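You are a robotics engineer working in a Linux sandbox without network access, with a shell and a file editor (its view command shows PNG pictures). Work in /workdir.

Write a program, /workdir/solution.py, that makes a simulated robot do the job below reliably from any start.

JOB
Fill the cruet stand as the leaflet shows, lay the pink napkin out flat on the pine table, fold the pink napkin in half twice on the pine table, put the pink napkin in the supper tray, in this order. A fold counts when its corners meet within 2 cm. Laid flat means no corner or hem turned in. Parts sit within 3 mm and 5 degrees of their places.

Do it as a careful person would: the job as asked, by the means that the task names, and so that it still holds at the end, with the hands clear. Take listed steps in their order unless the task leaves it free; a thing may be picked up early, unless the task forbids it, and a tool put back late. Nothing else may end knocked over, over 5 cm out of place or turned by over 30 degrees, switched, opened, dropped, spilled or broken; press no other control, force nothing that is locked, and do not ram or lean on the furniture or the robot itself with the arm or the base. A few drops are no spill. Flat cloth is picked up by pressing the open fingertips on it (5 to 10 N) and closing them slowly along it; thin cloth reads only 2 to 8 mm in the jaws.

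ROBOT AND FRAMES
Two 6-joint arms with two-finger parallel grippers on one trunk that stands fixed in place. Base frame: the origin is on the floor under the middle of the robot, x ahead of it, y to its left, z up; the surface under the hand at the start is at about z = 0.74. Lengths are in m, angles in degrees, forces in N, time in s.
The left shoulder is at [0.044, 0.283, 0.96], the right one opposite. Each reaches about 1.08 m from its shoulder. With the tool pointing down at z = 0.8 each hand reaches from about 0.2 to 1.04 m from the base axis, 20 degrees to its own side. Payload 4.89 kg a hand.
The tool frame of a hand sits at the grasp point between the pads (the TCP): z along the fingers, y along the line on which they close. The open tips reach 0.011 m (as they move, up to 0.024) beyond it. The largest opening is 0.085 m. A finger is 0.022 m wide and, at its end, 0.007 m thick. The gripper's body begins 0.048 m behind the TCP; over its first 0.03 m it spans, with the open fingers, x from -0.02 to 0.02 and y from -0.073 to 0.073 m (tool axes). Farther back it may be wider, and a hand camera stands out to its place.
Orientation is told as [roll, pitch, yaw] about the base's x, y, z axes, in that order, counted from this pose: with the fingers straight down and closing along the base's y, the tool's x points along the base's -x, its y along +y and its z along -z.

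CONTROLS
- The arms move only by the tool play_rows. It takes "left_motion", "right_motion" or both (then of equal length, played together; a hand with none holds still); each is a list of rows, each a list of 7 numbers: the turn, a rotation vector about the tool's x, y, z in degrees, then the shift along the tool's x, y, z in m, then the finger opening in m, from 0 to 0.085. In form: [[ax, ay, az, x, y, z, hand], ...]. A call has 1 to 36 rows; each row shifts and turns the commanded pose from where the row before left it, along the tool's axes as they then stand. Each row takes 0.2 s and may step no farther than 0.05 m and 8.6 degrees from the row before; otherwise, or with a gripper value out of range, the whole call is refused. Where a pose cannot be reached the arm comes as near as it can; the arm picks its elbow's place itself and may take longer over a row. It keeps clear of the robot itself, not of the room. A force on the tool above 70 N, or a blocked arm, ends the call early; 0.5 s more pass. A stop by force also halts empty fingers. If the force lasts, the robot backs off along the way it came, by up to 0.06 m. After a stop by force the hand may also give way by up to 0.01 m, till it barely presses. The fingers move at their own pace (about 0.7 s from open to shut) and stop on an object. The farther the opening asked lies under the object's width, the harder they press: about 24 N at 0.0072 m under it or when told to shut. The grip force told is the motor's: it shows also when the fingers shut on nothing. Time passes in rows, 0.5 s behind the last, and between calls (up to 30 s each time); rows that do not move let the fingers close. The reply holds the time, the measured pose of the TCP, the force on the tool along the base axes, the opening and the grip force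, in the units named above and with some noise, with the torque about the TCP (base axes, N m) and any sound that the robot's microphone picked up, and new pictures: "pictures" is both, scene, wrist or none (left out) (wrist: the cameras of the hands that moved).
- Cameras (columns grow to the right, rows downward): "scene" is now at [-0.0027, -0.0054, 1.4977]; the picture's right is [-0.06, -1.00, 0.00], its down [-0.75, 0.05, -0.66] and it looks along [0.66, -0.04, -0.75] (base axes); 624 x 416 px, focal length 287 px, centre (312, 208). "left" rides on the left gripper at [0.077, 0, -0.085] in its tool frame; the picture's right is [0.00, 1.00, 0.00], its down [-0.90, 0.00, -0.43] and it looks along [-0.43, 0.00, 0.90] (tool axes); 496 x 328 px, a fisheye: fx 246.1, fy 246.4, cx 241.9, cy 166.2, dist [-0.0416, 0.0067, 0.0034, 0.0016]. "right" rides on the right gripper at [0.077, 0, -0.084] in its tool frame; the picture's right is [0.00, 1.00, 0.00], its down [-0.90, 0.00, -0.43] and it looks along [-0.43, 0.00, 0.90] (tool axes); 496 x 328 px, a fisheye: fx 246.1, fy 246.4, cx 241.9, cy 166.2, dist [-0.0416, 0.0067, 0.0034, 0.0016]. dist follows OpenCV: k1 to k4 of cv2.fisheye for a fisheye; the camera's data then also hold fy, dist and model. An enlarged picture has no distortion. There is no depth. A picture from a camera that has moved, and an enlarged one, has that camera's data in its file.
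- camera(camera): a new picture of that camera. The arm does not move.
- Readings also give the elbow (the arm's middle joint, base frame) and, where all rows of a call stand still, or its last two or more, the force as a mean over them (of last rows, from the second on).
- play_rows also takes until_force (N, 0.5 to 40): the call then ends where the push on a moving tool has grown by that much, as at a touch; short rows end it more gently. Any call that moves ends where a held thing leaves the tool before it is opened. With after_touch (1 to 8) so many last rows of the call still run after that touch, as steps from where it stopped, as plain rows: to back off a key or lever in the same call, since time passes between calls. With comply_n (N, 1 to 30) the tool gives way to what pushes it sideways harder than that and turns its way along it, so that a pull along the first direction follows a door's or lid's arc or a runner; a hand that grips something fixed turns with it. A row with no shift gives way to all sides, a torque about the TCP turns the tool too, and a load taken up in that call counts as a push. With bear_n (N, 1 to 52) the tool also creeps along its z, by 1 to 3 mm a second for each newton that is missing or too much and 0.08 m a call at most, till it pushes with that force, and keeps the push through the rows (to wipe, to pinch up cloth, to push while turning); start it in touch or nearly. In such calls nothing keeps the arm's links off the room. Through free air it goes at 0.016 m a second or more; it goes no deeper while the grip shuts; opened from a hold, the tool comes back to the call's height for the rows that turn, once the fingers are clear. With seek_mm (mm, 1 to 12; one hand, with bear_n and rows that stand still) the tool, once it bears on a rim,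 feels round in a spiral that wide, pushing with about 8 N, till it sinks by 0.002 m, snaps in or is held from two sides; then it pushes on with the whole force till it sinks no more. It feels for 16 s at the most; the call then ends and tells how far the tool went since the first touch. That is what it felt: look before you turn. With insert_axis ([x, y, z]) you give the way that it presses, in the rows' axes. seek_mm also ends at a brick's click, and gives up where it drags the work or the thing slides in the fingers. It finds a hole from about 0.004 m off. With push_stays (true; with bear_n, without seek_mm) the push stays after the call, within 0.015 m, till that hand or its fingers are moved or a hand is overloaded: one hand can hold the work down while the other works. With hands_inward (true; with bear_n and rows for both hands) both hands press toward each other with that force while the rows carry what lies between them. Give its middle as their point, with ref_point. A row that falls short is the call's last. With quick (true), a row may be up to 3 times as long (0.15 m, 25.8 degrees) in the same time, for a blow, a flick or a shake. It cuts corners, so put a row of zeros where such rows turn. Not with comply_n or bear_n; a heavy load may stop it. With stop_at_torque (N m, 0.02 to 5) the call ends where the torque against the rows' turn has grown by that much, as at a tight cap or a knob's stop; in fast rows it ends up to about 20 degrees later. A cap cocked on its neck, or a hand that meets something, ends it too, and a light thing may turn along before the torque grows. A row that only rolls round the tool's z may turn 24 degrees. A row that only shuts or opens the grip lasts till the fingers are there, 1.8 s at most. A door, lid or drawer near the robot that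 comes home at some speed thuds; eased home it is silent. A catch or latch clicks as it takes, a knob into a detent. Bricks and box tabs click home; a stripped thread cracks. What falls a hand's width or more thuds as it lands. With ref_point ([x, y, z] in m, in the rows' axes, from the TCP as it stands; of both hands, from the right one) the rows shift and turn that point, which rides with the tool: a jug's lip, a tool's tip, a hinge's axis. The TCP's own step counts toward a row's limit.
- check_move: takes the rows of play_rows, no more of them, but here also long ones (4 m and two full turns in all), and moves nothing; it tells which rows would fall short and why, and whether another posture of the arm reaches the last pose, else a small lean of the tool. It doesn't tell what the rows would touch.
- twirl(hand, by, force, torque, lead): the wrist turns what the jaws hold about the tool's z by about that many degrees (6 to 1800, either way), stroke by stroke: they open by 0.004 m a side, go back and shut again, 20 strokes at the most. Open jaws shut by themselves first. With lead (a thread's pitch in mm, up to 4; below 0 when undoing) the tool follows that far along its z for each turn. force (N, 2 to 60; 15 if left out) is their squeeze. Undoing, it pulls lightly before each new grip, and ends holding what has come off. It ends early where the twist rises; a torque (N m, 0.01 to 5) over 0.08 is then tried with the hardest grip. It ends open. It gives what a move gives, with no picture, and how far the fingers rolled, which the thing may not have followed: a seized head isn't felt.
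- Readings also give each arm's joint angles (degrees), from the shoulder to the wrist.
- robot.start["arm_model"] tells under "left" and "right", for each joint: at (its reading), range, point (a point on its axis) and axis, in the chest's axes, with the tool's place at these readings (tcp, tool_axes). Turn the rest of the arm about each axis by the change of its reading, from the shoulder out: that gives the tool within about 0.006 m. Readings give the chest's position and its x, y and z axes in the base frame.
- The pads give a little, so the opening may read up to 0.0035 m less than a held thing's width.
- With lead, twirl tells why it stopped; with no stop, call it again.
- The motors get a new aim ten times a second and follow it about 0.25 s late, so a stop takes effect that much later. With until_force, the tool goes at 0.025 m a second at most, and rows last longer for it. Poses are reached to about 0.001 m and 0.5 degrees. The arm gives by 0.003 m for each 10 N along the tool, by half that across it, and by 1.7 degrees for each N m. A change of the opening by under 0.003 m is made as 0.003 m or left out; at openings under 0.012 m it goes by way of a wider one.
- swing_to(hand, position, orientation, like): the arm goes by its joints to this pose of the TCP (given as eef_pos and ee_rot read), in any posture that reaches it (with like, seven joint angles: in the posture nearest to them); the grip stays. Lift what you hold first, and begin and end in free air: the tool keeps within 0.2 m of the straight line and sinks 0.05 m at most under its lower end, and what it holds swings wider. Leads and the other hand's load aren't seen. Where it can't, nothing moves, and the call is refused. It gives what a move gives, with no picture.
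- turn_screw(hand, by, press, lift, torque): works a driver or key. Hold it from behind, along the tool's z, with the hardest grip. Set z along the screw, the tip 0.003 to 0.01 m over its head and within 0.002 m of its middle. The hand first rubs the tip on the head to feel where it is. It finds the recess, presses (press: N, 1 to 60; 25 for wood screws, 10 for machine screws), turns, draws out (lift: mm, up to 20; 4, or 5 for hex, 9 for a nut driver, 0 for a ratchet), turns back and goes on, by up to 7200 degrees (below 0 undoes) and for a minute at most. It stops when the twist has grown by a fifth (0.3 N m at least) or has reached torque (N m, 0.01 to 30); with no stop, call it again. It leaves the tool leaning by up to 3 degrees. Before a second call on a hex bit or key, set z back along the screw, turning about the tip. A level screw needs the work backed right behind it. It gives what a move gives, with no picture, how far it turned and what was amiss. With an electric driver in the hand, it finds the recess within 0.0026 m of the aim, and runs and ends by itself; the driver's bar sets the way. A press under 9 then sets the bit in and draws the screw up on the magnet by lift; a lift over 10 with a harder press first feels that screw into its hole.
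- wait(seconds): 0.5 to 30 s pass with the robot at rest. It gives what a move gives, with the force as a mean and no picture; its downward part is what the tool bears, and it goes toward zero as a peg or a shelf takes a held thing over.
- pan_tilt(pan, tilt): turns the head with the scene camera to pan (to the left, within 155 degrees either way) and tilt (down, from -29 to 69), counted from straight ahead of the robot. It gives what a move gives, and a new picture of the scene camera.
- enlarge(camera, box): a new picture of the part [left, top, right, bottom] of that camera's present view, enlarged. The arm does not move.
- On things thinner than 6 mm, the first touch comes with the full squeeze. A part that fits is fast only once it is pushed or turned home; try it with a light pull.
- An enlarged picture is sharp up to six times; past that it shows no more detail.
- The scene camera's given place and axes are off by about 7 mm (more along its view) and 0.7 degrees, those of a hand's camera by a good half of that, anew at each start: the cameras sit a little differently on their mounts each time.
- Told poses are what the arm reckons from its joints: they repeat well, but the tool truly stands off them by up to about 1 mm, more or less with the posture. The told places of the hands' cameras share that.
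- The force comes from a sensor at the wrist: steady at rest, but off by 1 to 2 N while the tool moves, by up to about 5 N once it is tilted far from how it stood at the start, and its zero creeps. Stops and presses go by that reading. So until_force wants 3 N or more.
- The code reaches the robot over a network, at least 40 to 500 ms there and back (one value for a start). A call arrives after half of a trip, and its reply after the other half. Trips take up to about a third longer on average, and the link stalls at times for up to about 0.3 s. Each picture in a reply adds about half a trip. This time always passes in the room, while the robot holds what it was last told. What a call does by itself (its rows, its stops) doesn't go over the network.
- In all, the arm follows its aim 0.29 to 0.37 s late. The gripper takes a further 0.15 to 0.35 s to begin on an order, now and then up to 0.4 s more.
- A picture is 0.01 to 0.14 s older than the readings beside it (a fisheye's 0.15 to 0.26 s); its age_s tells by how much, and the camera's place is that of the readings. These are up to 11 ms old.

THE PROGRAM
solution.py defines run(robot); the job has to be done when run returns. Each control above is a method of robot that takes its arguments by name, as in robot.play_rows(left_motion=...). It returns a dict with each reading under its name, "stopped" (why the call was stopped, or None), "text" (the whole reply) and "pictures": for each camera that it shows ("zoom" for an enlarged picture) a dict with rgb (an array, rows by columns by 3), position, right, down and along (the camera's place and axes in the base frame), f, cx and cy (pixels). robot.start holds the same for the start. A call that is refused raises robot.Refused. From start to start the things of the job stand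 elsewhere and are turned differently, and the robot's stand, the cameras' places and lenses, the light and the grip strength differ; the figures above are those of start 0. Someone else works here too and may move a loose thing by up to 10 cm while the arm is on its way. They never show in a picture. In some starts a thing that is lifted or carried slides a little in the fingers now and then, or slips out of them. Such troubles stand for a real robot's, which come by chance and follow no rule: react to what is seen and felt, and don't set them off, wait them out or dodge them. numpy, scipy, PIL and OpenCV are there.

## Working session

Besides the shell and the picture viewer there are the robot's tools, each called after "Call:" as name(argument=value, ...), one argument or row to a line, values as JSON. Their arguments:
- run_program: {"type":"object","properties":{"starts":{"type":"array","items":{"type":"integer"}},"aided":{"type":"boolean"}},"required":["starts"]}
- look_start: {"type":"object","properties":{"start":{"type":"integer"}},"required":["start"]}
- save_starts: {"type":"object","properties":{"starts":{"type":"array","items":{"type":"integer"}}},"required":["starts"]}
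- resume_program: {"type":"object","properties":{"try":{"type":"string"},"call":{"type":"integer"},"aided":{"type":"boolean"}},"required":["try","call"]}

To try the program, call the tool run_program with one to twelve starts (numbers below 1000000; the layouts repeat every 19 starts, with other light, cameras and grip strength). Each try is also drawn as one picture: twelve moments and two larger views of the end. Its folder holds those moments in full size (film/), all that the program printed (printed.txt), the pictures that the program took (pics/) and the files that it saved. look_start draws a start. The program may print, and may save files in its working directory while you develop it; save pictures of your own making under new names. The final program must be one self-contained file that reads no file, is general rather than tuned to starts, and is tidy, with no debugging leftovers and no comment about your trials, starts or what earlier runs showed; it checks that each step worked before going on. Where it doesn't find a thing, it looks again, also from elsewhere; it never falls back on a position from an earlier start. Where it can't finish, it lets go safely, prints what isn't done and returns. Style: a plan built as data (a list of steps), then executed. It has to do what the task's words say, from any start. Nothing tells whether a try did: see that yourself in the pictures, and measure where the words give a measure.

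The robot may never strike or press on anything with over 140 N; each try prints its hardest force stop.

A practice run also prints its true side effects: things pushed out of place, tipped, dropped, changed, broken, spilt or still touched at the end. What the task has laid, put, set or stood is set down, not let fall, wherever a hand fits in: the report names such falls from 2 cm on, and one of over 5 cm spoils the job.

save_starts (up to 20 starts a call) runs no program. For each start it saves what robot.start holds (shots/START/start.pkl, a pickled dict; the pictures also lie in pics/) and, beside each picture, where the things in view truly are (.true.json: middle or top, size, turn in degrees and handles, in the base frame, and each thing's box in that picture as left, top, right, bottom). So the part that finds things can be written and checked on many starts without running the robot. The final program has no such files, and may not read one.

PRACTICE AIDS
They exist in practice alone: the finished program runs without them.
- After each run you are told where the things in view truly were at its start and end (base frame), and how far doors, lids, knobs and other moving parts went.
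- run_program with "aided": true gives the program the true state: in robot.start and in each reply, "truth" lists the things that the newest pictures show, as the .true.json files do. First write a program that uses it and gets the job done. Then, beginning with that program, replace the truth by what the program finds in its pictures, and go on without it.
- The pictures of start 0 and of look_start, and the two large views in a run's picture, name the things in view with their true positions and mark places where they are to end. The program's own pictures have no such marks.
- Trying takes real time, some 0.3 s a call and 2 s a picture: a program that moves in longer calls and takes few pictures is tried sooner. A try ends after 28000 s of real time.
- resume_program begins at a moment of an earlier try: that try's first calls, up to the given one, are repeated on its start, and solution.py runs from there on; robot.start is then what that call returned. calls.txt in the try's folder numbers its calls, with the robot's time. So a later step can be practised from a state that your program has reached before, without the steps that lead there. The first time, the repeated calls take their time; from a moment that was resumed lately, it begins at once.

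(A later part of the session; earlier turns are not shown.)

```bash
cd /workdir; cat dev/p5_*.py dev/p6_*.py
```

```text
# ---------------------------------------------------------------- the hand among the things

def hand_boxes(opening):
    """Fingers, gripper, camera and wrist as boxes in the tool's frame: ranges of x, y and z."""
    tip, gap = fingertip(opening), opening / 2
    fingers = [((-half, half), (side * gap, side * (gap + thick)), reach) for side in (-1, 1)
               for half, thick, reach in ((0.011, 0.0075, (tip - 0.038, tip)), (0.014, 0.03, (-0.045, tip - 0.036)))]
    span = 0.056 + 0.2 * opening
    return fingers + [((-0.02, 0.02), (-span, span), (-0.078, -0.045)), ((-0.04, 0.04), (-0.063, 0.063), (-0.15, -0.078)),
                      ((0.04, 0.1), (-0.022, 0.022), (-0.12, -0.068)), ((-0.05, 0.05), (-0.05, 0.05), (-0.3, -0.15))]


def hand_solids(pose, oversize):
    boxes = [box_corners(*box) for box in hand_boxes(pose.opening)]
    return [pose.position + (box + oversize * np.sign(box - box.mean(0))) @ pose.axes.T for box in boxes]


def finger_solids(pose):
    """What of the hand its own camera sees."""
    return hand_solids(pose, 0.0015)[:5]


def hand_points(pose):
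    """Points on the hand's underside."""
    points = [box_corners(np.linspace(*x, int(abs(x[1] - x[0]) / 0.012) + 2), np.linspace(*y, int(abs(y[1] - y[0]) / 0.012) + 2), z[1:])
              for x, y, z in hand_boxes(pose.opening)]
    return pose.position + np.vstack(points) @ pose.axes.T


def room_left(points, posts):
    """The least gap between the points and upright posts, each (x, y, radius, top over the table)."""
    posts = posts[np.all((posts[:, :2] > points[:, :2].min(0) - 0.1) & (posts[:, :2] < points[:, :2].max(0) + 0.1), 1)]
    aside = np.linalg.norm(points[:, None, :2] - posts[:, :2], axis=-1) - posts[:, 2]
    return float(np.min(np.maximum(aside, points[:, 2:] - TABLE_Z - posts[:, 3]), initial=0.06))


def posts_at(places, radius, top):
    places = np.reshape(places, (-1, 2))
    return np.column_stack([places, np.full(len(places), radius), np.full(len(places), top)])


def yaw_of(axes):
    return heading(left_of(-axes[:2, 1]))


class Scene:
    """What is known of the table and the things on it."""

    def __init__(self, rig):
        self.rig = rig
        self.table = self.grid = self.sight = None
        self.leaflet = self.tray = self.stand = self.bed = self.tray_home = None
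        self.wood = {}
        self.loose = {}
        self.seated = []
        self.cloth = np.empty((0, 2))

    def foot_in(self, stand, name):
        return at_height(hole_of(stand, name), PARTS[name].seat)

    def contents(self, stand):
        """What stands up from the stand, as solids."""
        handle = [at_height(stand.to_base(box_corners(u, (HANDLE_ROW - 0.004, HANDLE_ROW + 0.004), [0])[:, :2].repeat(2, 0)), np.tile(h, 4))
                  for u, h in (((-0.035, -0.027), (STAND_TOP, HANDLE_TOP)), ((0.027, 0.035), (STAND_TOP, HANDLE_TOP)),
                               ((-0.033, 0.033), (HANDLE_TOP - 0.012, HANDLE_TOP + 0.002)))]
        return handle + [solid for name in self.seated for solid in part_solids(PARTS[name].shape, self.foot_in(stand, name))]

    def posts(self, without=(), cloth=True):
        """All that stands on the table, as posts."""
        posts = [posts_at(self.cloth if cloth else [], 0.008, 0.04)]
        feet = {name: at_height(xy, 0.0) for name, xy in self.loose.items()}
        if self.stand:
            feet.update({name: self.foot_in(self.stand, name) for name in self.seated})
            block = box_corners(np.linspace(-0.115, 0.115, 17), (-0.026, 0.0, 0.026), [0])[:, :2]
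            handle = np.linspace([-HANDLE_HALF, HANDLE_ROW], [HANDLE_HALF, HANDLE_ROW], 11)
            posts += [posts_at(self.stand.to_base(block), 0.011, STAND_TOP), posts_at(self.stand.to_base(handle), 0.0035, HANDLE_TOP)]
        for name, foot in feet.items():
            if name not in without:
                posts += [posts_at(foot[:2], radius, foot[2] - TABLE_Z + height) for radius, height in PARTS[name].shape.profile[1:]]
        if self.tray:
            corners = self.tray.corners(TRAY_HALF - 0.005)
            posts += [posts_at(np.linspace(a, b, 24), 0.007, TRAY_RIM) for a, b in zip(corners, np.roll(corners, 1, 0))]
        if self.leaflet:
            for top in np.linspace(0.03, LEAFLET_TOP, 7):
                row = np.linspace([-LEAFLET_HALF, LEAFLET_LEAN * top], [LEAFLET_HALF, LEAFLET_LEAN * top], 22)
                posts.append(posts_at(self.leaflet.to_base(row), 0.012, top))
            posts.append(posts_at(self.leaflet.to_base(box_corners((-0.17, 0.0, 0.17), (0.14, 0.18), [0])[:, :2]), 0.05, LEAFLET_TOP))
        return np.vstack(posts)

    def is_open_table(self, xy, margin=0.0):
        """Which places lie on the table's top and not behind the leaflet, as the scene camera sees it."""
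        inside = np.all(np.abs(self.table.to_local(xy)) < TABLE_HALF - margin, -1)
        if self.leaflet:
            camera = self.leaflet.to_local(self.rig.camera_now("scene").position)
            local = self.leaflet.to_local(xy)
            crossing = camera[0] + (local[..., 0] - camera[0]) * -camera[1] / np.maximum(local[..., 1] - camera[1], 1e-3)
            inside &= ~((local[..., 1] > -0.005 - margin) & (np.abs(crossing) < LEAFLET_HALF + 0.02 + margin))
        return inside

    def travel(self, goals, load=0.0):
        """Bring hands to poses over the table, round the leaflet; load is how far what they hold hangs under the TCP."""
        posts = self.posts()
        paths = {}
        for hand, goal in goals.items():
            start = self.rig.aim[hand]
            goal = Pose(*(old if new is None else new for old, new in zip(start, goal)))
            halfway = turn_about([0, 0, 1], (yaw_of(goal.axes) - yaw_of(start.axes)) / 2) @ start.axes
            top = max(start.position[2], goal.position[2])

            def route(back):
                ends = [np.append(pose.position[:2], top) for pose in (start, goal)]
                ends = [end if reach_to_spare(hand, end, pose.axes) > 0.003 else pose.position for end, pose in zip(ends, (start, goal))]
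                middle = np.append((ends[0] + ends[1])[:2] / 2 - [back, 0.0], top)
                return [Pose(ends[0], start.axes, start.opening), Pose(middle, halfway, goal.opening),
                        Pose(ends[1], goal.axes, goal.opening), goal]

            def room(path):
                between = [a._replace(position=a.position + part * (b.position - a.position), axes=(a, b)[part > 0.5].axes)
                           for a, b in zip(path[:2], path[1:3]) for part in (0.2, 0.4, 0.6, 0.8, 1.0)][:-1]
                return min(room_left(np.vstack([hand_points(pose), pose.position - [0, 0, load]]), posts) for pose in between)

            paths[hand] = max((route(back) for back in (0.0, 0.08, 0.16, 0.3)), key=lambda path: min(room(path), 0.015))
        self.rig.go(paths, rest=2)
        self.rig.take_bearings(goals)

    def lift_hands(self, hands):
        """Raise the hands over all that stands on the table but the leaflet, and turn the fingers straight down."""
        aims = {hand: self.rig.aim[hand] for hand in hands}
        self.rig.move({hand: [Pose(at_height(aim.position, max(aim.position[2] - TABLE_Z, 0.16)), tool_axes(yaw_of(aim.axes)))]
                       for hand, aim in aims.items()})

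    def park(self, hands=HANDS):
        """Take the hands out of the scene camera's view of the table."""
        places = {hand: np.array([0.4, 0.54 * SIDE[hand], 1.1]) for hand in hands}
        away = [hand for hand in hands if distance(self.rig.pose(hand).position, places[hand]) > 0.02]
        if away:
            self.lift_hands(away)
            self.travel({hand: Pose(places[hand], tool_axes()) for hand in away})

    def find_table(self):
        self.park()
        for pan, tilt in ((None, None), (0, 46), (0, 35), (20, 46), (-20, 46)):
            if pan is not None:
                self.rig.turn_head(pan, tilt)
            view = self.rig.picture("scene")
            self.table = find_table(view)
            if self.table and view.shows(at_height(self.table.corners(TABLE_HALF), 0.0), 8).all():
                break
        if not self.table:
            raise Trouble("the pine table is not in sight")
        corners = self.table.corners(TABLE_HALF)
        self.grid = Grid(corners.min(0), corners.max(0), 0.004)

    def calibrate(self):
        """Learn how the cameras sit on their mounts, from pictures of the table's grain out of many poses."""
        rig, pictures = self.rig, {hand: [] for hand in HANDS}
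        for yaw, height, ahead in ((0, 0.28, -0.14), (70, 0.21, -0.11), (0, 0.16, -0.09), (-70, 0.21, -0.17)):
            self.travel({hand: Pose(at_height(self.table.to_base([ahead, 0.05 + 0.27 * SIDE[hand]]), height),
                                    tool_axes(yaw, 10), WIDE_OPEN) for hand in HANDS})
            for hand in HANDS:
                pictures[hand].append((hand, rig.picture(hand).picture))
        self.park()
        overhead = [("scene", view.picture) for view in self.scene_views()]
        corners = self.table.corners(TABLE_HALF - 0.01)
        grid = Grid(corners.min(0), corners.max(0), 0.002)
        for hand in HANDS:
            rig.errors, _ = align_on_grain(pictures[hand], rig.errors, [hand], grid)
        rig.errors, agreement = align_on_grain(pictures["left"] + pictures["right"] + overhead, rig.errors, [*HANDS, "scene"], grid)
        if agreement < 0.8:
            raise Trouble("the cameras' pictures of the table do not agree")
        views = {hand: [View(picture, rig.errors[hand]) for _, picture in pictures[hand]] for hand in HANDS}
        self.wood = {hand: wood_colour(np.array([log_colours(view.rgb[::4, ::4]) for view in views[hand]])) for hand in HANDS}
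        table = fit_table(views["left"] + views["right"], self.table)
        if not table:
            raise Trouble("the table's near edge is not in sight")
        self.table = table

    def scene_views(self):
        return [self.rig.close_up("scene", box_around(self.table.to_base([0.0, across]), (TABLE_HALF[0], 0.24), 0.05))
                for across in (0.42, 0.0, -0.42)]

    def look_over(self):
        """Find all things anew with the scene camera."""
        self.park()
        self.take_in(Sight(self.scene_views()))

    def take_in(self, sight):
        self.sight = sight
        self.leaflet = find_leaflet(sight, self.grid) or self.leaflet
        allowed = self.is_open_table(self.grid.xy)
        self.tray = find_tray(sight, self.grid)
        self.stand = find_stand(sight, self.grid, allowed, self.contents)
        places = Grid(self.grid.low, self.grid.xy[-1, -1], 0.002).xy.reshape(-1, 2)
        places = places[self.is_open_table(places)]
        found = {name: find_part(sight, name, places) for name in PARTS if name not in self.seated}
        self.loose = {name: xy for name, xy in found.items() if xy is not None}
        cloth = cloth_mask(sight, self.grid, 0.015, allowed)
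        self.cloth = np.empty((0, 2)) if cloth is None else self.grid.xy[::3, ::3][cloth[::3, ::3]]
        for xy in self.loose.values():
            self.cloth = self.cloth[np.linalg.norm(self.cloth - xy, axis=1) > 0.03]


def survey(scene):
    scene.find_table()
    scene.calibrate()
    scene.look_over()


# ---------------------------------------------------------------- filling the stand

LOOK_HEIGHT, CARRY_HEIGHT = 0.155, 0.122
GRIP_PLAY, RELEASE_PLAY = 0.02, 0.008
Hold = namedtuple("Hold", "hand foot lean")


def grip_pose(shape, foot, yaw, pitch, play):
    axes = tool_axes(yaw, pitch)
    tips = foot + [0, 0, shape.tips + 0.011 * abs(np.sin(np.radians(pitch)))]
    return Pose(tips - axes[:, 2] * fingertip(shape.held), axes, shape.held + play)


def best_grip(hand, shape, foot, pitch, play, posts):
    """(merit, pose) of the way round to hold a part at this place that leaves the hand the most room."""
    options = [(-1.0, None)]
    for yaw in range(-120, 121, 10):
        pose = grip_pose(shape, foot, yaw, pitch, play)
        raised = pose.position + [0, 0, CARRY_HEIGHT + 0.01]
        if reach_to_spare(hand, raised, pose.axes) > 0.004:
            room = room_left(hand_points(pose), posts)
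            options.append((min(room, 0.008) + 0.1 * min(room, 0.025) - 1e-5 * abs(yaw) - 2e-4 * abs(pitch), pose))
    return max(options, key=lambda option: option[0])


def choose_grip(scene, name):
    """The hand, its lean and its pose for taking the part, such that it can also set it into the stand."""
    shape, posts = PARTS[name].shape, scene.posts(without=[name])
    options = []
    for hand, pitch in itertools.product(HANDS, (0, -15, -28)):
        take, pose = best_grip(hand, shape, at_height(scene.loose[name], 0.0), pitch, GRIP_PLAY, posts)
        put, _ = best_grip(hand, shape, scene.foot_in(scene.stand, name), pitch, RELEASE_PLAY, scene.posts([name, "mustard pot"]))
        options.append((min(take, put), hand, pitch, pose))
        if options[-1][0] > 0.004:
            break
    merit, hand, pitch, pose = max(options, key=lambda option: option[0])
    if merit < -0.02:
        raise Trouble(f"no hand can reach both the {name} and its place")
    return hand, pitch, pose


def hand_edges(scene, hand, points, solids=()):
    """The edges in a close-up of these points from the hand's camera."""
    rig = scene.rig
    return Edges(rig.close_up(hand, points), [*finger_solids(rig.pose(hand)), *solids])


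def take_part(scene, name):
    """Look at the part from close by, close the fingers on it and note how it sits in them."""
    rig, shape = scene.rig, PARTS[name].shape
    height = shape.profile[-1][1]
    hand, pitch, pose = choose_grip(scene, name)
    foot = at_height(scene.loose[name], 0.0)
    scene.travel({hand: pose._replace(position=at_height(pose.position, LOOK_HEIGHT), opening=0.07)})
    seen, support = fit_part(hand_edges(scene, hand, box_around(foot, 0.04, height)), shape, foot, 0.012)
    note("look", name, seen, support)
    if support < 0.65:
        raise Trouble(f"the {name} is not where it was")
    pose = pose._replace(position=pose.position + seen - foot)
    foot, scene.loose[name] = seen, seen[:2]
    above = pose.position + [0, 0, height - shape.tips + 0.008]
    rig.go({hand: [pose._replace(position=at_height(above, LOOK_HEIGHT))]})
    rig.go({hand: [Pose(np.maximum(above, at_height(above, 0.13)))]})
    if rig.move({hand: [pose]}, until_force=4):
        raise Trouble(f"the fingers met something on their way down to the {name}")
    rig.grip({hand: 0.0})
    rig.go({hand: [Pose()]})
    note("grip", name, rig.width(hand), rig.squeeze(hand))
    if abs(rig.width(hand) - shape.held + 0.001) > 0.004:
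        raise Trouble(f"the fingers did not close on the {name}")
    seen, support = fit_part(hand_edges(scene, hand, box_around(foot, 0.03, height)), shape, foot, 0.003)
    pose = rig.pose(hand)
    note("held", name, seen, support, pose.axes.T @ (seen - pose.position))
    foot = seen if support > 0.5 else foot
    del scene.loose[name]
    return Hold(hand, pose.axes.T @ (foot - pose.position), pose.axes.T), pitch


def held_part(rig, hold):
    """The held part's foot and axes in the base frame."""
    pose = rig.pose(hold.hand)
    return pose.position + pose.axes @ hold.foot, pose.axes @ hold.lean


def review_hold(scene, name, hold):
    """See whether the part has slid or swung between the fingers."""
    rig, shape = scene.rig, PARTS[name].shape
    pose = rig.pose(hold.hand)
    foot, lean = held_part(rig, hold)
    edges = hand_edges(scene, hold.hand, np.vstack(part_solids(shape, foot, lean) + [foot - [0, 0, 0.02]]))
    pivot = foot + lean[:, 2] * (shape.tips + 0.01)

    def moved(values):
        swing = turn_about(pose.axes[:, 1], values[2])
        return pivot + swing @ (foot - pivot) + pose.axes[:, [0, 2]] @ values[:2], swing @ lean

    def outline(values):
        new_foot, new_lean = moved(values)
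        return part_outline(shape, new_foot, edges.view, new_lean)

    values, support = edges.fit(outline, np.zeros(3), np.array([0.002, 0.003, 4.0]))
    note("review", name, values * [1000, 1000, 1], support)
    return hold


def sight_hole(scene, name, hold):
    """Where the held part's foot is to go, as the hand's camera sees it now."""
    rig = scene.rig
    solids = part_solids(PARTS[name].shape, *held_part(rig, hold))
    if PARTS[name].shape is LID:
        pot = scene.foot_in(scene.stand, "mustard pot")
        edges = hand_edges(scene, hold.hand, box_around(pot, 0.035, 0.05), solids)
        seen, support = fit_part(edges, POT, pot, 0.004, STAND_TOP)
        goal = at_height(seen, PARTS[name].seat)
    else:
        near = scene.stand.to_base([np.clip(PARTS[name].hole, -0.04, 0.04), 0.0])
        region = at_height(Frame(near, scene.stand.yaw).corners((0.095, 0.045)), STAND_TOP)
        edges = hand_edges(scene, hold.hand, region, solids + scene.contents(scene.stand))
        stand, support = fit_stand(edges, scene.stand, 0.005)
        scene.stand = stand if support > 0.5 else scene.stand
        goal = scene.foot_in(scene.stand, name)
    note("hole", name, goal, scene.stand.yaw, support)
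    return goal if support > 0.5 else None


def set_part(scene, name, hold, pitch):
    """Carry the held part over its place and lower it until it stands there."""
    rig, part, hand = scene.rig, PARTS[name], hold.hand
    rim = STAND_TOP if part.shape is not LID else part.seat + 0.006
    _, pose = best_grip(hand, part.shape, scene.foot_in(scene.stand, name), pitch, RELEASE_PLAY, scene.posts(["mustard pot"] if part.shape is LID else []))

    def holding(foot):
        return Pose(foot - pose.axes @ hold.foot, pose.axes)

    rig.go({hand: [Pose(rig.aim[hand].position + [0, 0, CARRY_HEIGHT])]}, speed=0.15)
    scene.travel({hand: holding(at_height(hole_of(scene.stand, name), CARRY_HEIGHT))}, load=hold.foot[2])
    hold = review_hold(scene, name, hold)
    goal = sight_hole(scene, name, hold)
    if goal is None:
        raise Trouble("the stand is not where it was")
    rig.go({hand: [holding(at_height(goal, CARRY_HEIGHT)), holding(at_height(goal, rim + 0.03))]}, speed=0.12)
    rig.settle([hand])
    hold = review_hold(scene, name, hold)
    again = sight_hole(scene, name, hold)
    goal = goal if again is None else again
    rig.go({hand: [holding(at_height(goal, rim + 0.005))]}, speed=0.06)
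    rig.settle([hand])
    stopped = rig.move({hand: [holding(goal - [0, 0, 0.005])]}, speed=0.01, until_force=4)
    note("down", name, stopped, held_part(rig, hold)[0] - goal, rig.force(hand))
    rig.grip({hand: part.shape.held + RELEASE_PLAY})
    rig.go({hand: [Pose()]})
    rig.go({hand: [Pose(at_height(rig.aim[hand].position, LOOK_HEIGHT + 0.01))]}, speed=0.12)
    rig.go({hand: [Pose(opening=0.07)]}, rest=2)
    edges = hand_edges(scene, hand, box_around(goal, 0.035, part.seat + part.shape.profile[-1][1]))
    seen, support = fit_part(edges, part.shape, goal, 0.005, STAND_TOP - part.seat)
    note("seated", name, seen - goal, support)
    scene.seated.append(name)


def seat_part(scene, name):
    if name not in scene.loose or not scene.stand:
        raise Trouble(f"the {name} or the stand is not in sight")
    hold, pitch = take_part(scene, name)
    set_part(scene, name, hold, pitch)
```

```bash
cd /workdir; sed -n 125,175p dev/p4_find.py; cat dev/p7_*.py dev/p9_*.py
```

```text
            share, seen = view.from_above(grid, height, sum(shares[colour] for colour in colours))
            total += share * seen
            count += seen
        return total / np.maximum(count, 1)


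# ---------------------------------------------------------------- finding the things

def find_table(view):
    """The frame of the pine table's top, or None. Its near edge merges with the apron, so the far one counts."""
    grid = Grid((0.2, -1.0), (1.5, 1.0), 0.005)
    rgb, seen = view.from_above(grid)
    colours = log_colours(rgb)
    middle = seen & (np.abs(grid.xy - [0.75, 0.0]) < [0.25, 0.5]).all(-1)
    wood = morph(seen & is_wood(colours - wood_colour(colours[middle])), cv2.MORPH_CLOSE, 2)
    labels, count = ndimage.label(morph(wood, cv2.MORPH_OPEN, 7))
    sizes = np.bincount(labels.ravel(), minlength=count + 1)[1:] * grid.cell ** 2
    if sizes.sum() < 0.3:
        return None
    top = np.isin(labels, 1 + np.flatnonzero(sizes > 0.03))
    centre, size, angle = cv2.minAreaRect(grid.xy[top].astype(np.float32))
    yaw = wrap(angle + (90 if size[0] > size[1] else 0), 180)
    return Frame(np.array(centre) + direction(yaw) * (min(size) / 2 - TABLE_HALF[0]), yaw)


def match_boxes(grid, boxes, yaws):
    """The frame in which boxes, each (map, weight, low corner, high corner), have the highest weighted mean."""
    reach = int(max(np.linalg.norm(np.abs([low, high]).max(0)) for _, _, low, high in boxes) / grid.cell) + 1
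    offsets = (np.moveaxis(np.indices((2 * reach + 1,) * 2), 0, -1) - reach) * grid.cell
    best = (-np.inf, None)
    for yaw in yaws:
        local = Frame(np.zeros(2), yaw).to_local(offsets)
        score = 0
        for share, weight, low, high in boxes:
            kernel = np.all((local >= low) & (local <= high), -1).astype(np.float32)
            score = score + weight * cv2.filter2D(share, -1, kernel / kernel.sum(), borderType=cv2.BORDER_CONSTANT)
        cell = np.unravel_index(np.argmax(score), grid.shape)
        if score[cell] > best[0]:
            best = (float(score[cell]), Frame(grid.xy[cell], float(yaw)))
    return best


def find_tray(sight, grid):
    """The tray's frame, or None. Whatever is neither tray nor table may hide a part of it."""
    evidence = sight.map(grid, ["tray"], 0.01) - sight.map(grid, ["wood"], 0.01)
    score, frame = match_boxes(grid, [(evidence, 1.0, -TRAY_HALF, TRAY_HALF)], np.arange(-90, 90, 3))
    return frame if score > 0.25 else None


def find_leaflet(sight, grid):
    """The frame of the leaflet's foot, with its second axis pointing behind it."""


# ---------------------------------------------------------------- seeing the napkin

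NAPKIN, FIRST_STRIPE, STRIPE_WIDTH = 0.312, 0.062, 0.018
CLOTH_CELL = 0.001

# inward: the unit vector that halves the corner; merit: near 1 for a true corner that lies open.
Corner = namedtuple("Corner", "tip inward merit")


def meeting_point(first, second):
    """Where the straight lines through two sets of points cross."""
    normals = [np.linalg.svd(points - points.mean(0))[2][1] for points in (first, second)]
    if abs(np.linalg.det(normals)) < 0.3:
        return (first[0] + second[0]) / 2
    return np.linalg.solve(normals, [normal @ points.mean(0) for normal, points in zip(normals, (first, second))])


class Cloth:
    """The napkin from above: its patch on a fine map, its outline in steps of 1 mm, and its corners."""

    def __init__(self, grid, mask, pink):
        self.grid, self.mask, self.pink = grid, mask, pink
        self.area = float(mask.sum()) * grid.cell ** 2
        self.centre = grid.xy[mask].mean(0)
        contour = max(cv2.findContours(mask.astype(np.uint8), cv2.RETR_EXTERNAL, cv2.CHAIN_APPROX_NONE)[0], key=len)
        points = ndimage.gaussian_filter1d(grid.places(contour[:, 0]), 1.5, axis=0, mode="wrap")
        if cv2.contourArea(points.astype(np.float32), oriented=True) < 0:
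            points = points[::-1]
        points = np.vstack([points, points[:1]])
        length = np.append(0, np.cumsum(np.linalg.norm(np.diff(points, axis=0), axis=1)))
        self.outline = np.column_stack([np.interp(np.arange(0, length[-1], 0.001), length, column) for column in points.T])
        self.corners = self._find_corners()

    def _stretch(self, start, first, last):
        """The outline from so many to so many mm beyond a point of it; counter-clockwise if they are positive."""
        return self.outline[(start + np.arange(first, last, np.sign(last - first))) % len(self.outline)]

    def _angles(self, span):
        ahead, behind = (np.roll(self.outline, shift, 0) - self.outline for shift in (-span, span))
        return np.degrees(np.arctan2(behind[:, 1], behind[:, 0]) - np.arctan2(ahead[:, 1], ahead[:, 0])) % 360

    def _stripe_match(self, index, way):
        """How well the outline on one side of a point shows a hem's first stripe."""
        hem = self._stretch(index, 0, 110 * way)
        along = way * (self._stretch(index, 3 * way, 113 * way) - self._stretch(index, -3 * way, 107 * way))
        inside = hem + 0.005 * along[:, ::-1] * [-1, 1] / np.linalg.norm(along, axis=1, keepdims=True)
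        pink = sample(self.pink, self.grid.pixels(inside))
        return float(max(pink[start:start + 12].mean() for start in range(46, 68)) - 2 * pink[6:40].mean() - 0.5 * pink[90:].mean())

    def _find_corners(self):
        near, far = self._angles(12), self._angles(40)
        blunt = (2 * near + far) / 3
        corners = []
        for index in np.flatnonzero((blunt == ndimage.minimum_filter1d(blunt, 41, mode="wrap")) & (blunt < 135)):
            sides = [self._stretch(index, 4 * way, 22 * way) for way in (1, -1)]
            tip = meeting_point(*sides)
            tip = tip if distance(tip, self.outline[index]) < 0.004 else self.outline[index]
            inward = unit(sum(unit(side[-1] - tip) for side in sides))
            square = np.exp(-((near[index] - 93) / 35) ** 2 - ((far[index] - 86) / 35) ** 2)
            stripes = np.mean([max(self._stripe_match(index, way), 0.0) for way in (1, -1)])
            corners.append(Corner(tip, inward, float(0.4 * square + 0.3 * stripes + 0.3 * square * stripes)))
        return sorted(corners, key=lambda corner: -corner.merit)

    def quad(self):
        """The corners of the four straight lines that fit the outline: near left, near right, far right, far left."""
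        centre, size, angle = cv2.minAreaRect(self.outline.astype(np.float32))
        turns = round(angle / 90)
        box, half = Frame(np.array(centre), angle - 90 * turns), np.array(size[::-1] if turns % 2 else size) / 2
        x, y = (box.to_local(self.outline) / half).T
        sides = [self.outline[(outward > 0) & (np.abs(along) < 0.7)] for outward, along in ((y, x), (-x, y), (-y, x), (x, y))]
        if min(map(len, sides)) < 5:
            return np.roll(box.corners(half), -1, 0)
        return np.array([meeting_point(*pair) for pair in zip(sides, sides[1:] + sides[:1])])

    def sides(self):
        """The lengths of the quad's near, right, far and left side."""
        quad = self.quad()
        return np.linalg.norm(np.roll(quad, -1, 0) - quad, axis=1)

    def quad_corners(self):
        return [Corner(tip, unit(unit(after - tip) + unit(before - tip)), 1.0)
                for before, tip, after in zip(*(np.roll(self.quad(), shift, 0) for shift in (1, 0, -1)))]

    def plaid(self):
        """The pinkness within the quad, squared up in steps of 1 mm: rows from near to far, columns from left to right."""
        near_left, near_right, far_right, far_left = self.quad()
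        width, depth = self.sides()[:2]
        across, ahead = np.arange(0, 1, 0.001 / width)[:, None], np.arange(0, 1, 0.001 / depth)[:, None, None]
        near, far = near_left + across * (near_right - near_left), far_left + across * (far_right - far_left)
        return sample(self.pink, self.grid.pixels(near + ahead * (far - near)))

    def is_folded(self, times):
        """Whether the outline is that of the napkin laid flat and then folded in half so many times."""
        polygon = self.quad().astype(np.float32)
        stray = [abs(cv2.pointPolygonTest(polygon, tuple(point), True)) for point in self.outline[::3]]
        note("  shape?", times, self.sides(), np.percentile(stray, [88, 100]))
        wanted = NAPKIN / np.array([(1, 1), (1, 2), (2, 2)][times] * 2)
        fits = any(np.all(np.abs(np.roll(self.sides(), turn) - wanted - 0.002) < 0.015) for turn in (0, 1))
        return fits and np.percentile(stray, 88 if times else 100) < 0.01


def look_at_napkin(scene, around, reach=0.24):
    """The napkin as the scene camera sees it past the arms, or None."""
    rig = scene.rig
    view = rig.close_up("scene", box_around(around, reach))
    sight = Sight([view])
    grid = Grid.around(around, reach + 0.04, CLOTH_CELL)
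    solids = [solid for hand in HANDS for solid in rig.arm_solids(hand) + hand_solids(rig.pose(hand), 0.004)]
    solids += scene.contents(scene.stand) if scene.stand else []
    hidden, _ = view.from_above(grid, 0.002, covered_by(view, solids))
    allowed = scene.is_open_table(grid.xy) | scene.is_open_table(grid.xy + [0.02, 0.0])
    mask = cloth_mask(sight, grid, 0.002, allowed & (hidden < 0.5))
    cloth = None if mask is None else Cloth(grid, mask, sight.map(grid, ["pink"], 0.002))
    show_cloth(view, cloth)
    return cloth


def cloth_in_close_view(view, wood, grid):
    """The cells that are bluer than the wood round them, which glare makes paler in places."""
    tint, seen = view.from_above(grid, 0.002, log_colours(cv2.GaussianBlur(view.rgb, (0, 0), 0.6)) - wood)
    blue = cv2.GaussianBlur(tint[..., 2], (0, 0), 1.5)
    low = np.clip(cv2.erode(blue, disc(9)), 0.0, 0.2)
    high = np.clip(cv2.dilate(blue, disc(9)), low + 0.18, 0.45)
    return seen & (tint[..., 2] > np.maximum((low + high) / 2, 0.17)) & (tint[..., 1] > -0.36)


def sight_corner(scene, hand, corner, reach):
    """The napkin's corner within reach of this one, as the hand's camera sees it now; or None."""
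    view, grid = scene.rig.picture(hand), Grid.around(corner.tip, reach + 0.05, CLOTH_CELL)
    hidden, _ = view.from_above(grid, 0.002, covered_by(view, finger_solids(scene.rig.pose(hand))))
    pale = cloth_in_close_view(view, scene.wood[hand], grid) & (hidden < 0.5) & scene.is_open_table(grid.xy)
    labels, count = ndimage.label(morph(pale, cv2.MORPH_OPEN, 1))
    inside = np.linalg.norm(grid.xy - corner.tip - 0.03 * corner.inward, axis=-1) < 0.03
    amounts = ndimage.sum(inside, labels, np.arange(1, count + 1)) * grid.cell ** 2
    if not count or amounts.max() < 0.0002:
        show_corner(view, grid, None, corner, None)
        return None
    patch = Cloth(grid, ndimage.binary_fill_holes(labels == 1 + amounts.argmax()), np.zeros(grid.shape, np.float32))
    fitting = [found for found in patch.corners if distance(found.tip, corner.tip) < reach and found.inward @ corner.inward > 0.7]
    found = min(fitting, key=lambda found: found.tip @ corner.inward + 0.3 * distance(found.tip, corner.tip), default=None)
    show_corner(view, grid, patch, corner, found)
    return found


def stripe_ahead(view, frame, height):
    """How far ahead of the frame's middle, along its first axis, the view shows a stripe run across."""
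    lane = Grid((0.005, -0.01), (0.085, 0.01), 0.0005)
    redness = log_colours(sample(view.rgb, view.project(at_height(frame.to_base(lane.xy), height))))[..., 1].mean(1)
    width = int(STRIPE_WIDTH / lane.cell)
    pattern = np.concatenate([-np.ones(width // 3), np.full(width, 2 / 3), -np.ones(width // 3)])
    return lane.low[0] + (np.correlate(redness, pattern).argmax() + (len(pattern) - 1) / 2) * lane.cell


# ---------------------------------------------------------------- the plan

Step = namedtuple("Step", "words action arguments", defaults=((),))

PLAN = [
    Step("look over the table", survey),
    *(Step(f"set the {name} in its place", seat_part, (name,)) for name in PARTS),
    Step("make room for the napkin", make_room),
    Step("lay the napkin out flat", spread_napkin),
    Step("fold the napkin in half", first_fold),
    Step("fold the napkin in half again", second_fold),
    Step("put the tray back", put_tray_back),
    Step("put the napkin in the tray", put_in_tray),
]


def run(robot):
    scene = Scene(Rig(robot))
    for step in PLAN:
        for attempt in range(2):
            note("STEP", step.words)
            try:
                step.action(scene, *step.arguments)
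                break
            except Trouble as trouble:
                print(f"{step.words}: {trouble}")
                if isinstance(trouble, Spoilt) or step.action is put_in_tray:
                    break
                let_go(scene, HANDS, 0.06)
                scene.look_over()
        else:
            if step.action is not seat_part:
                break
    scene.park()
```

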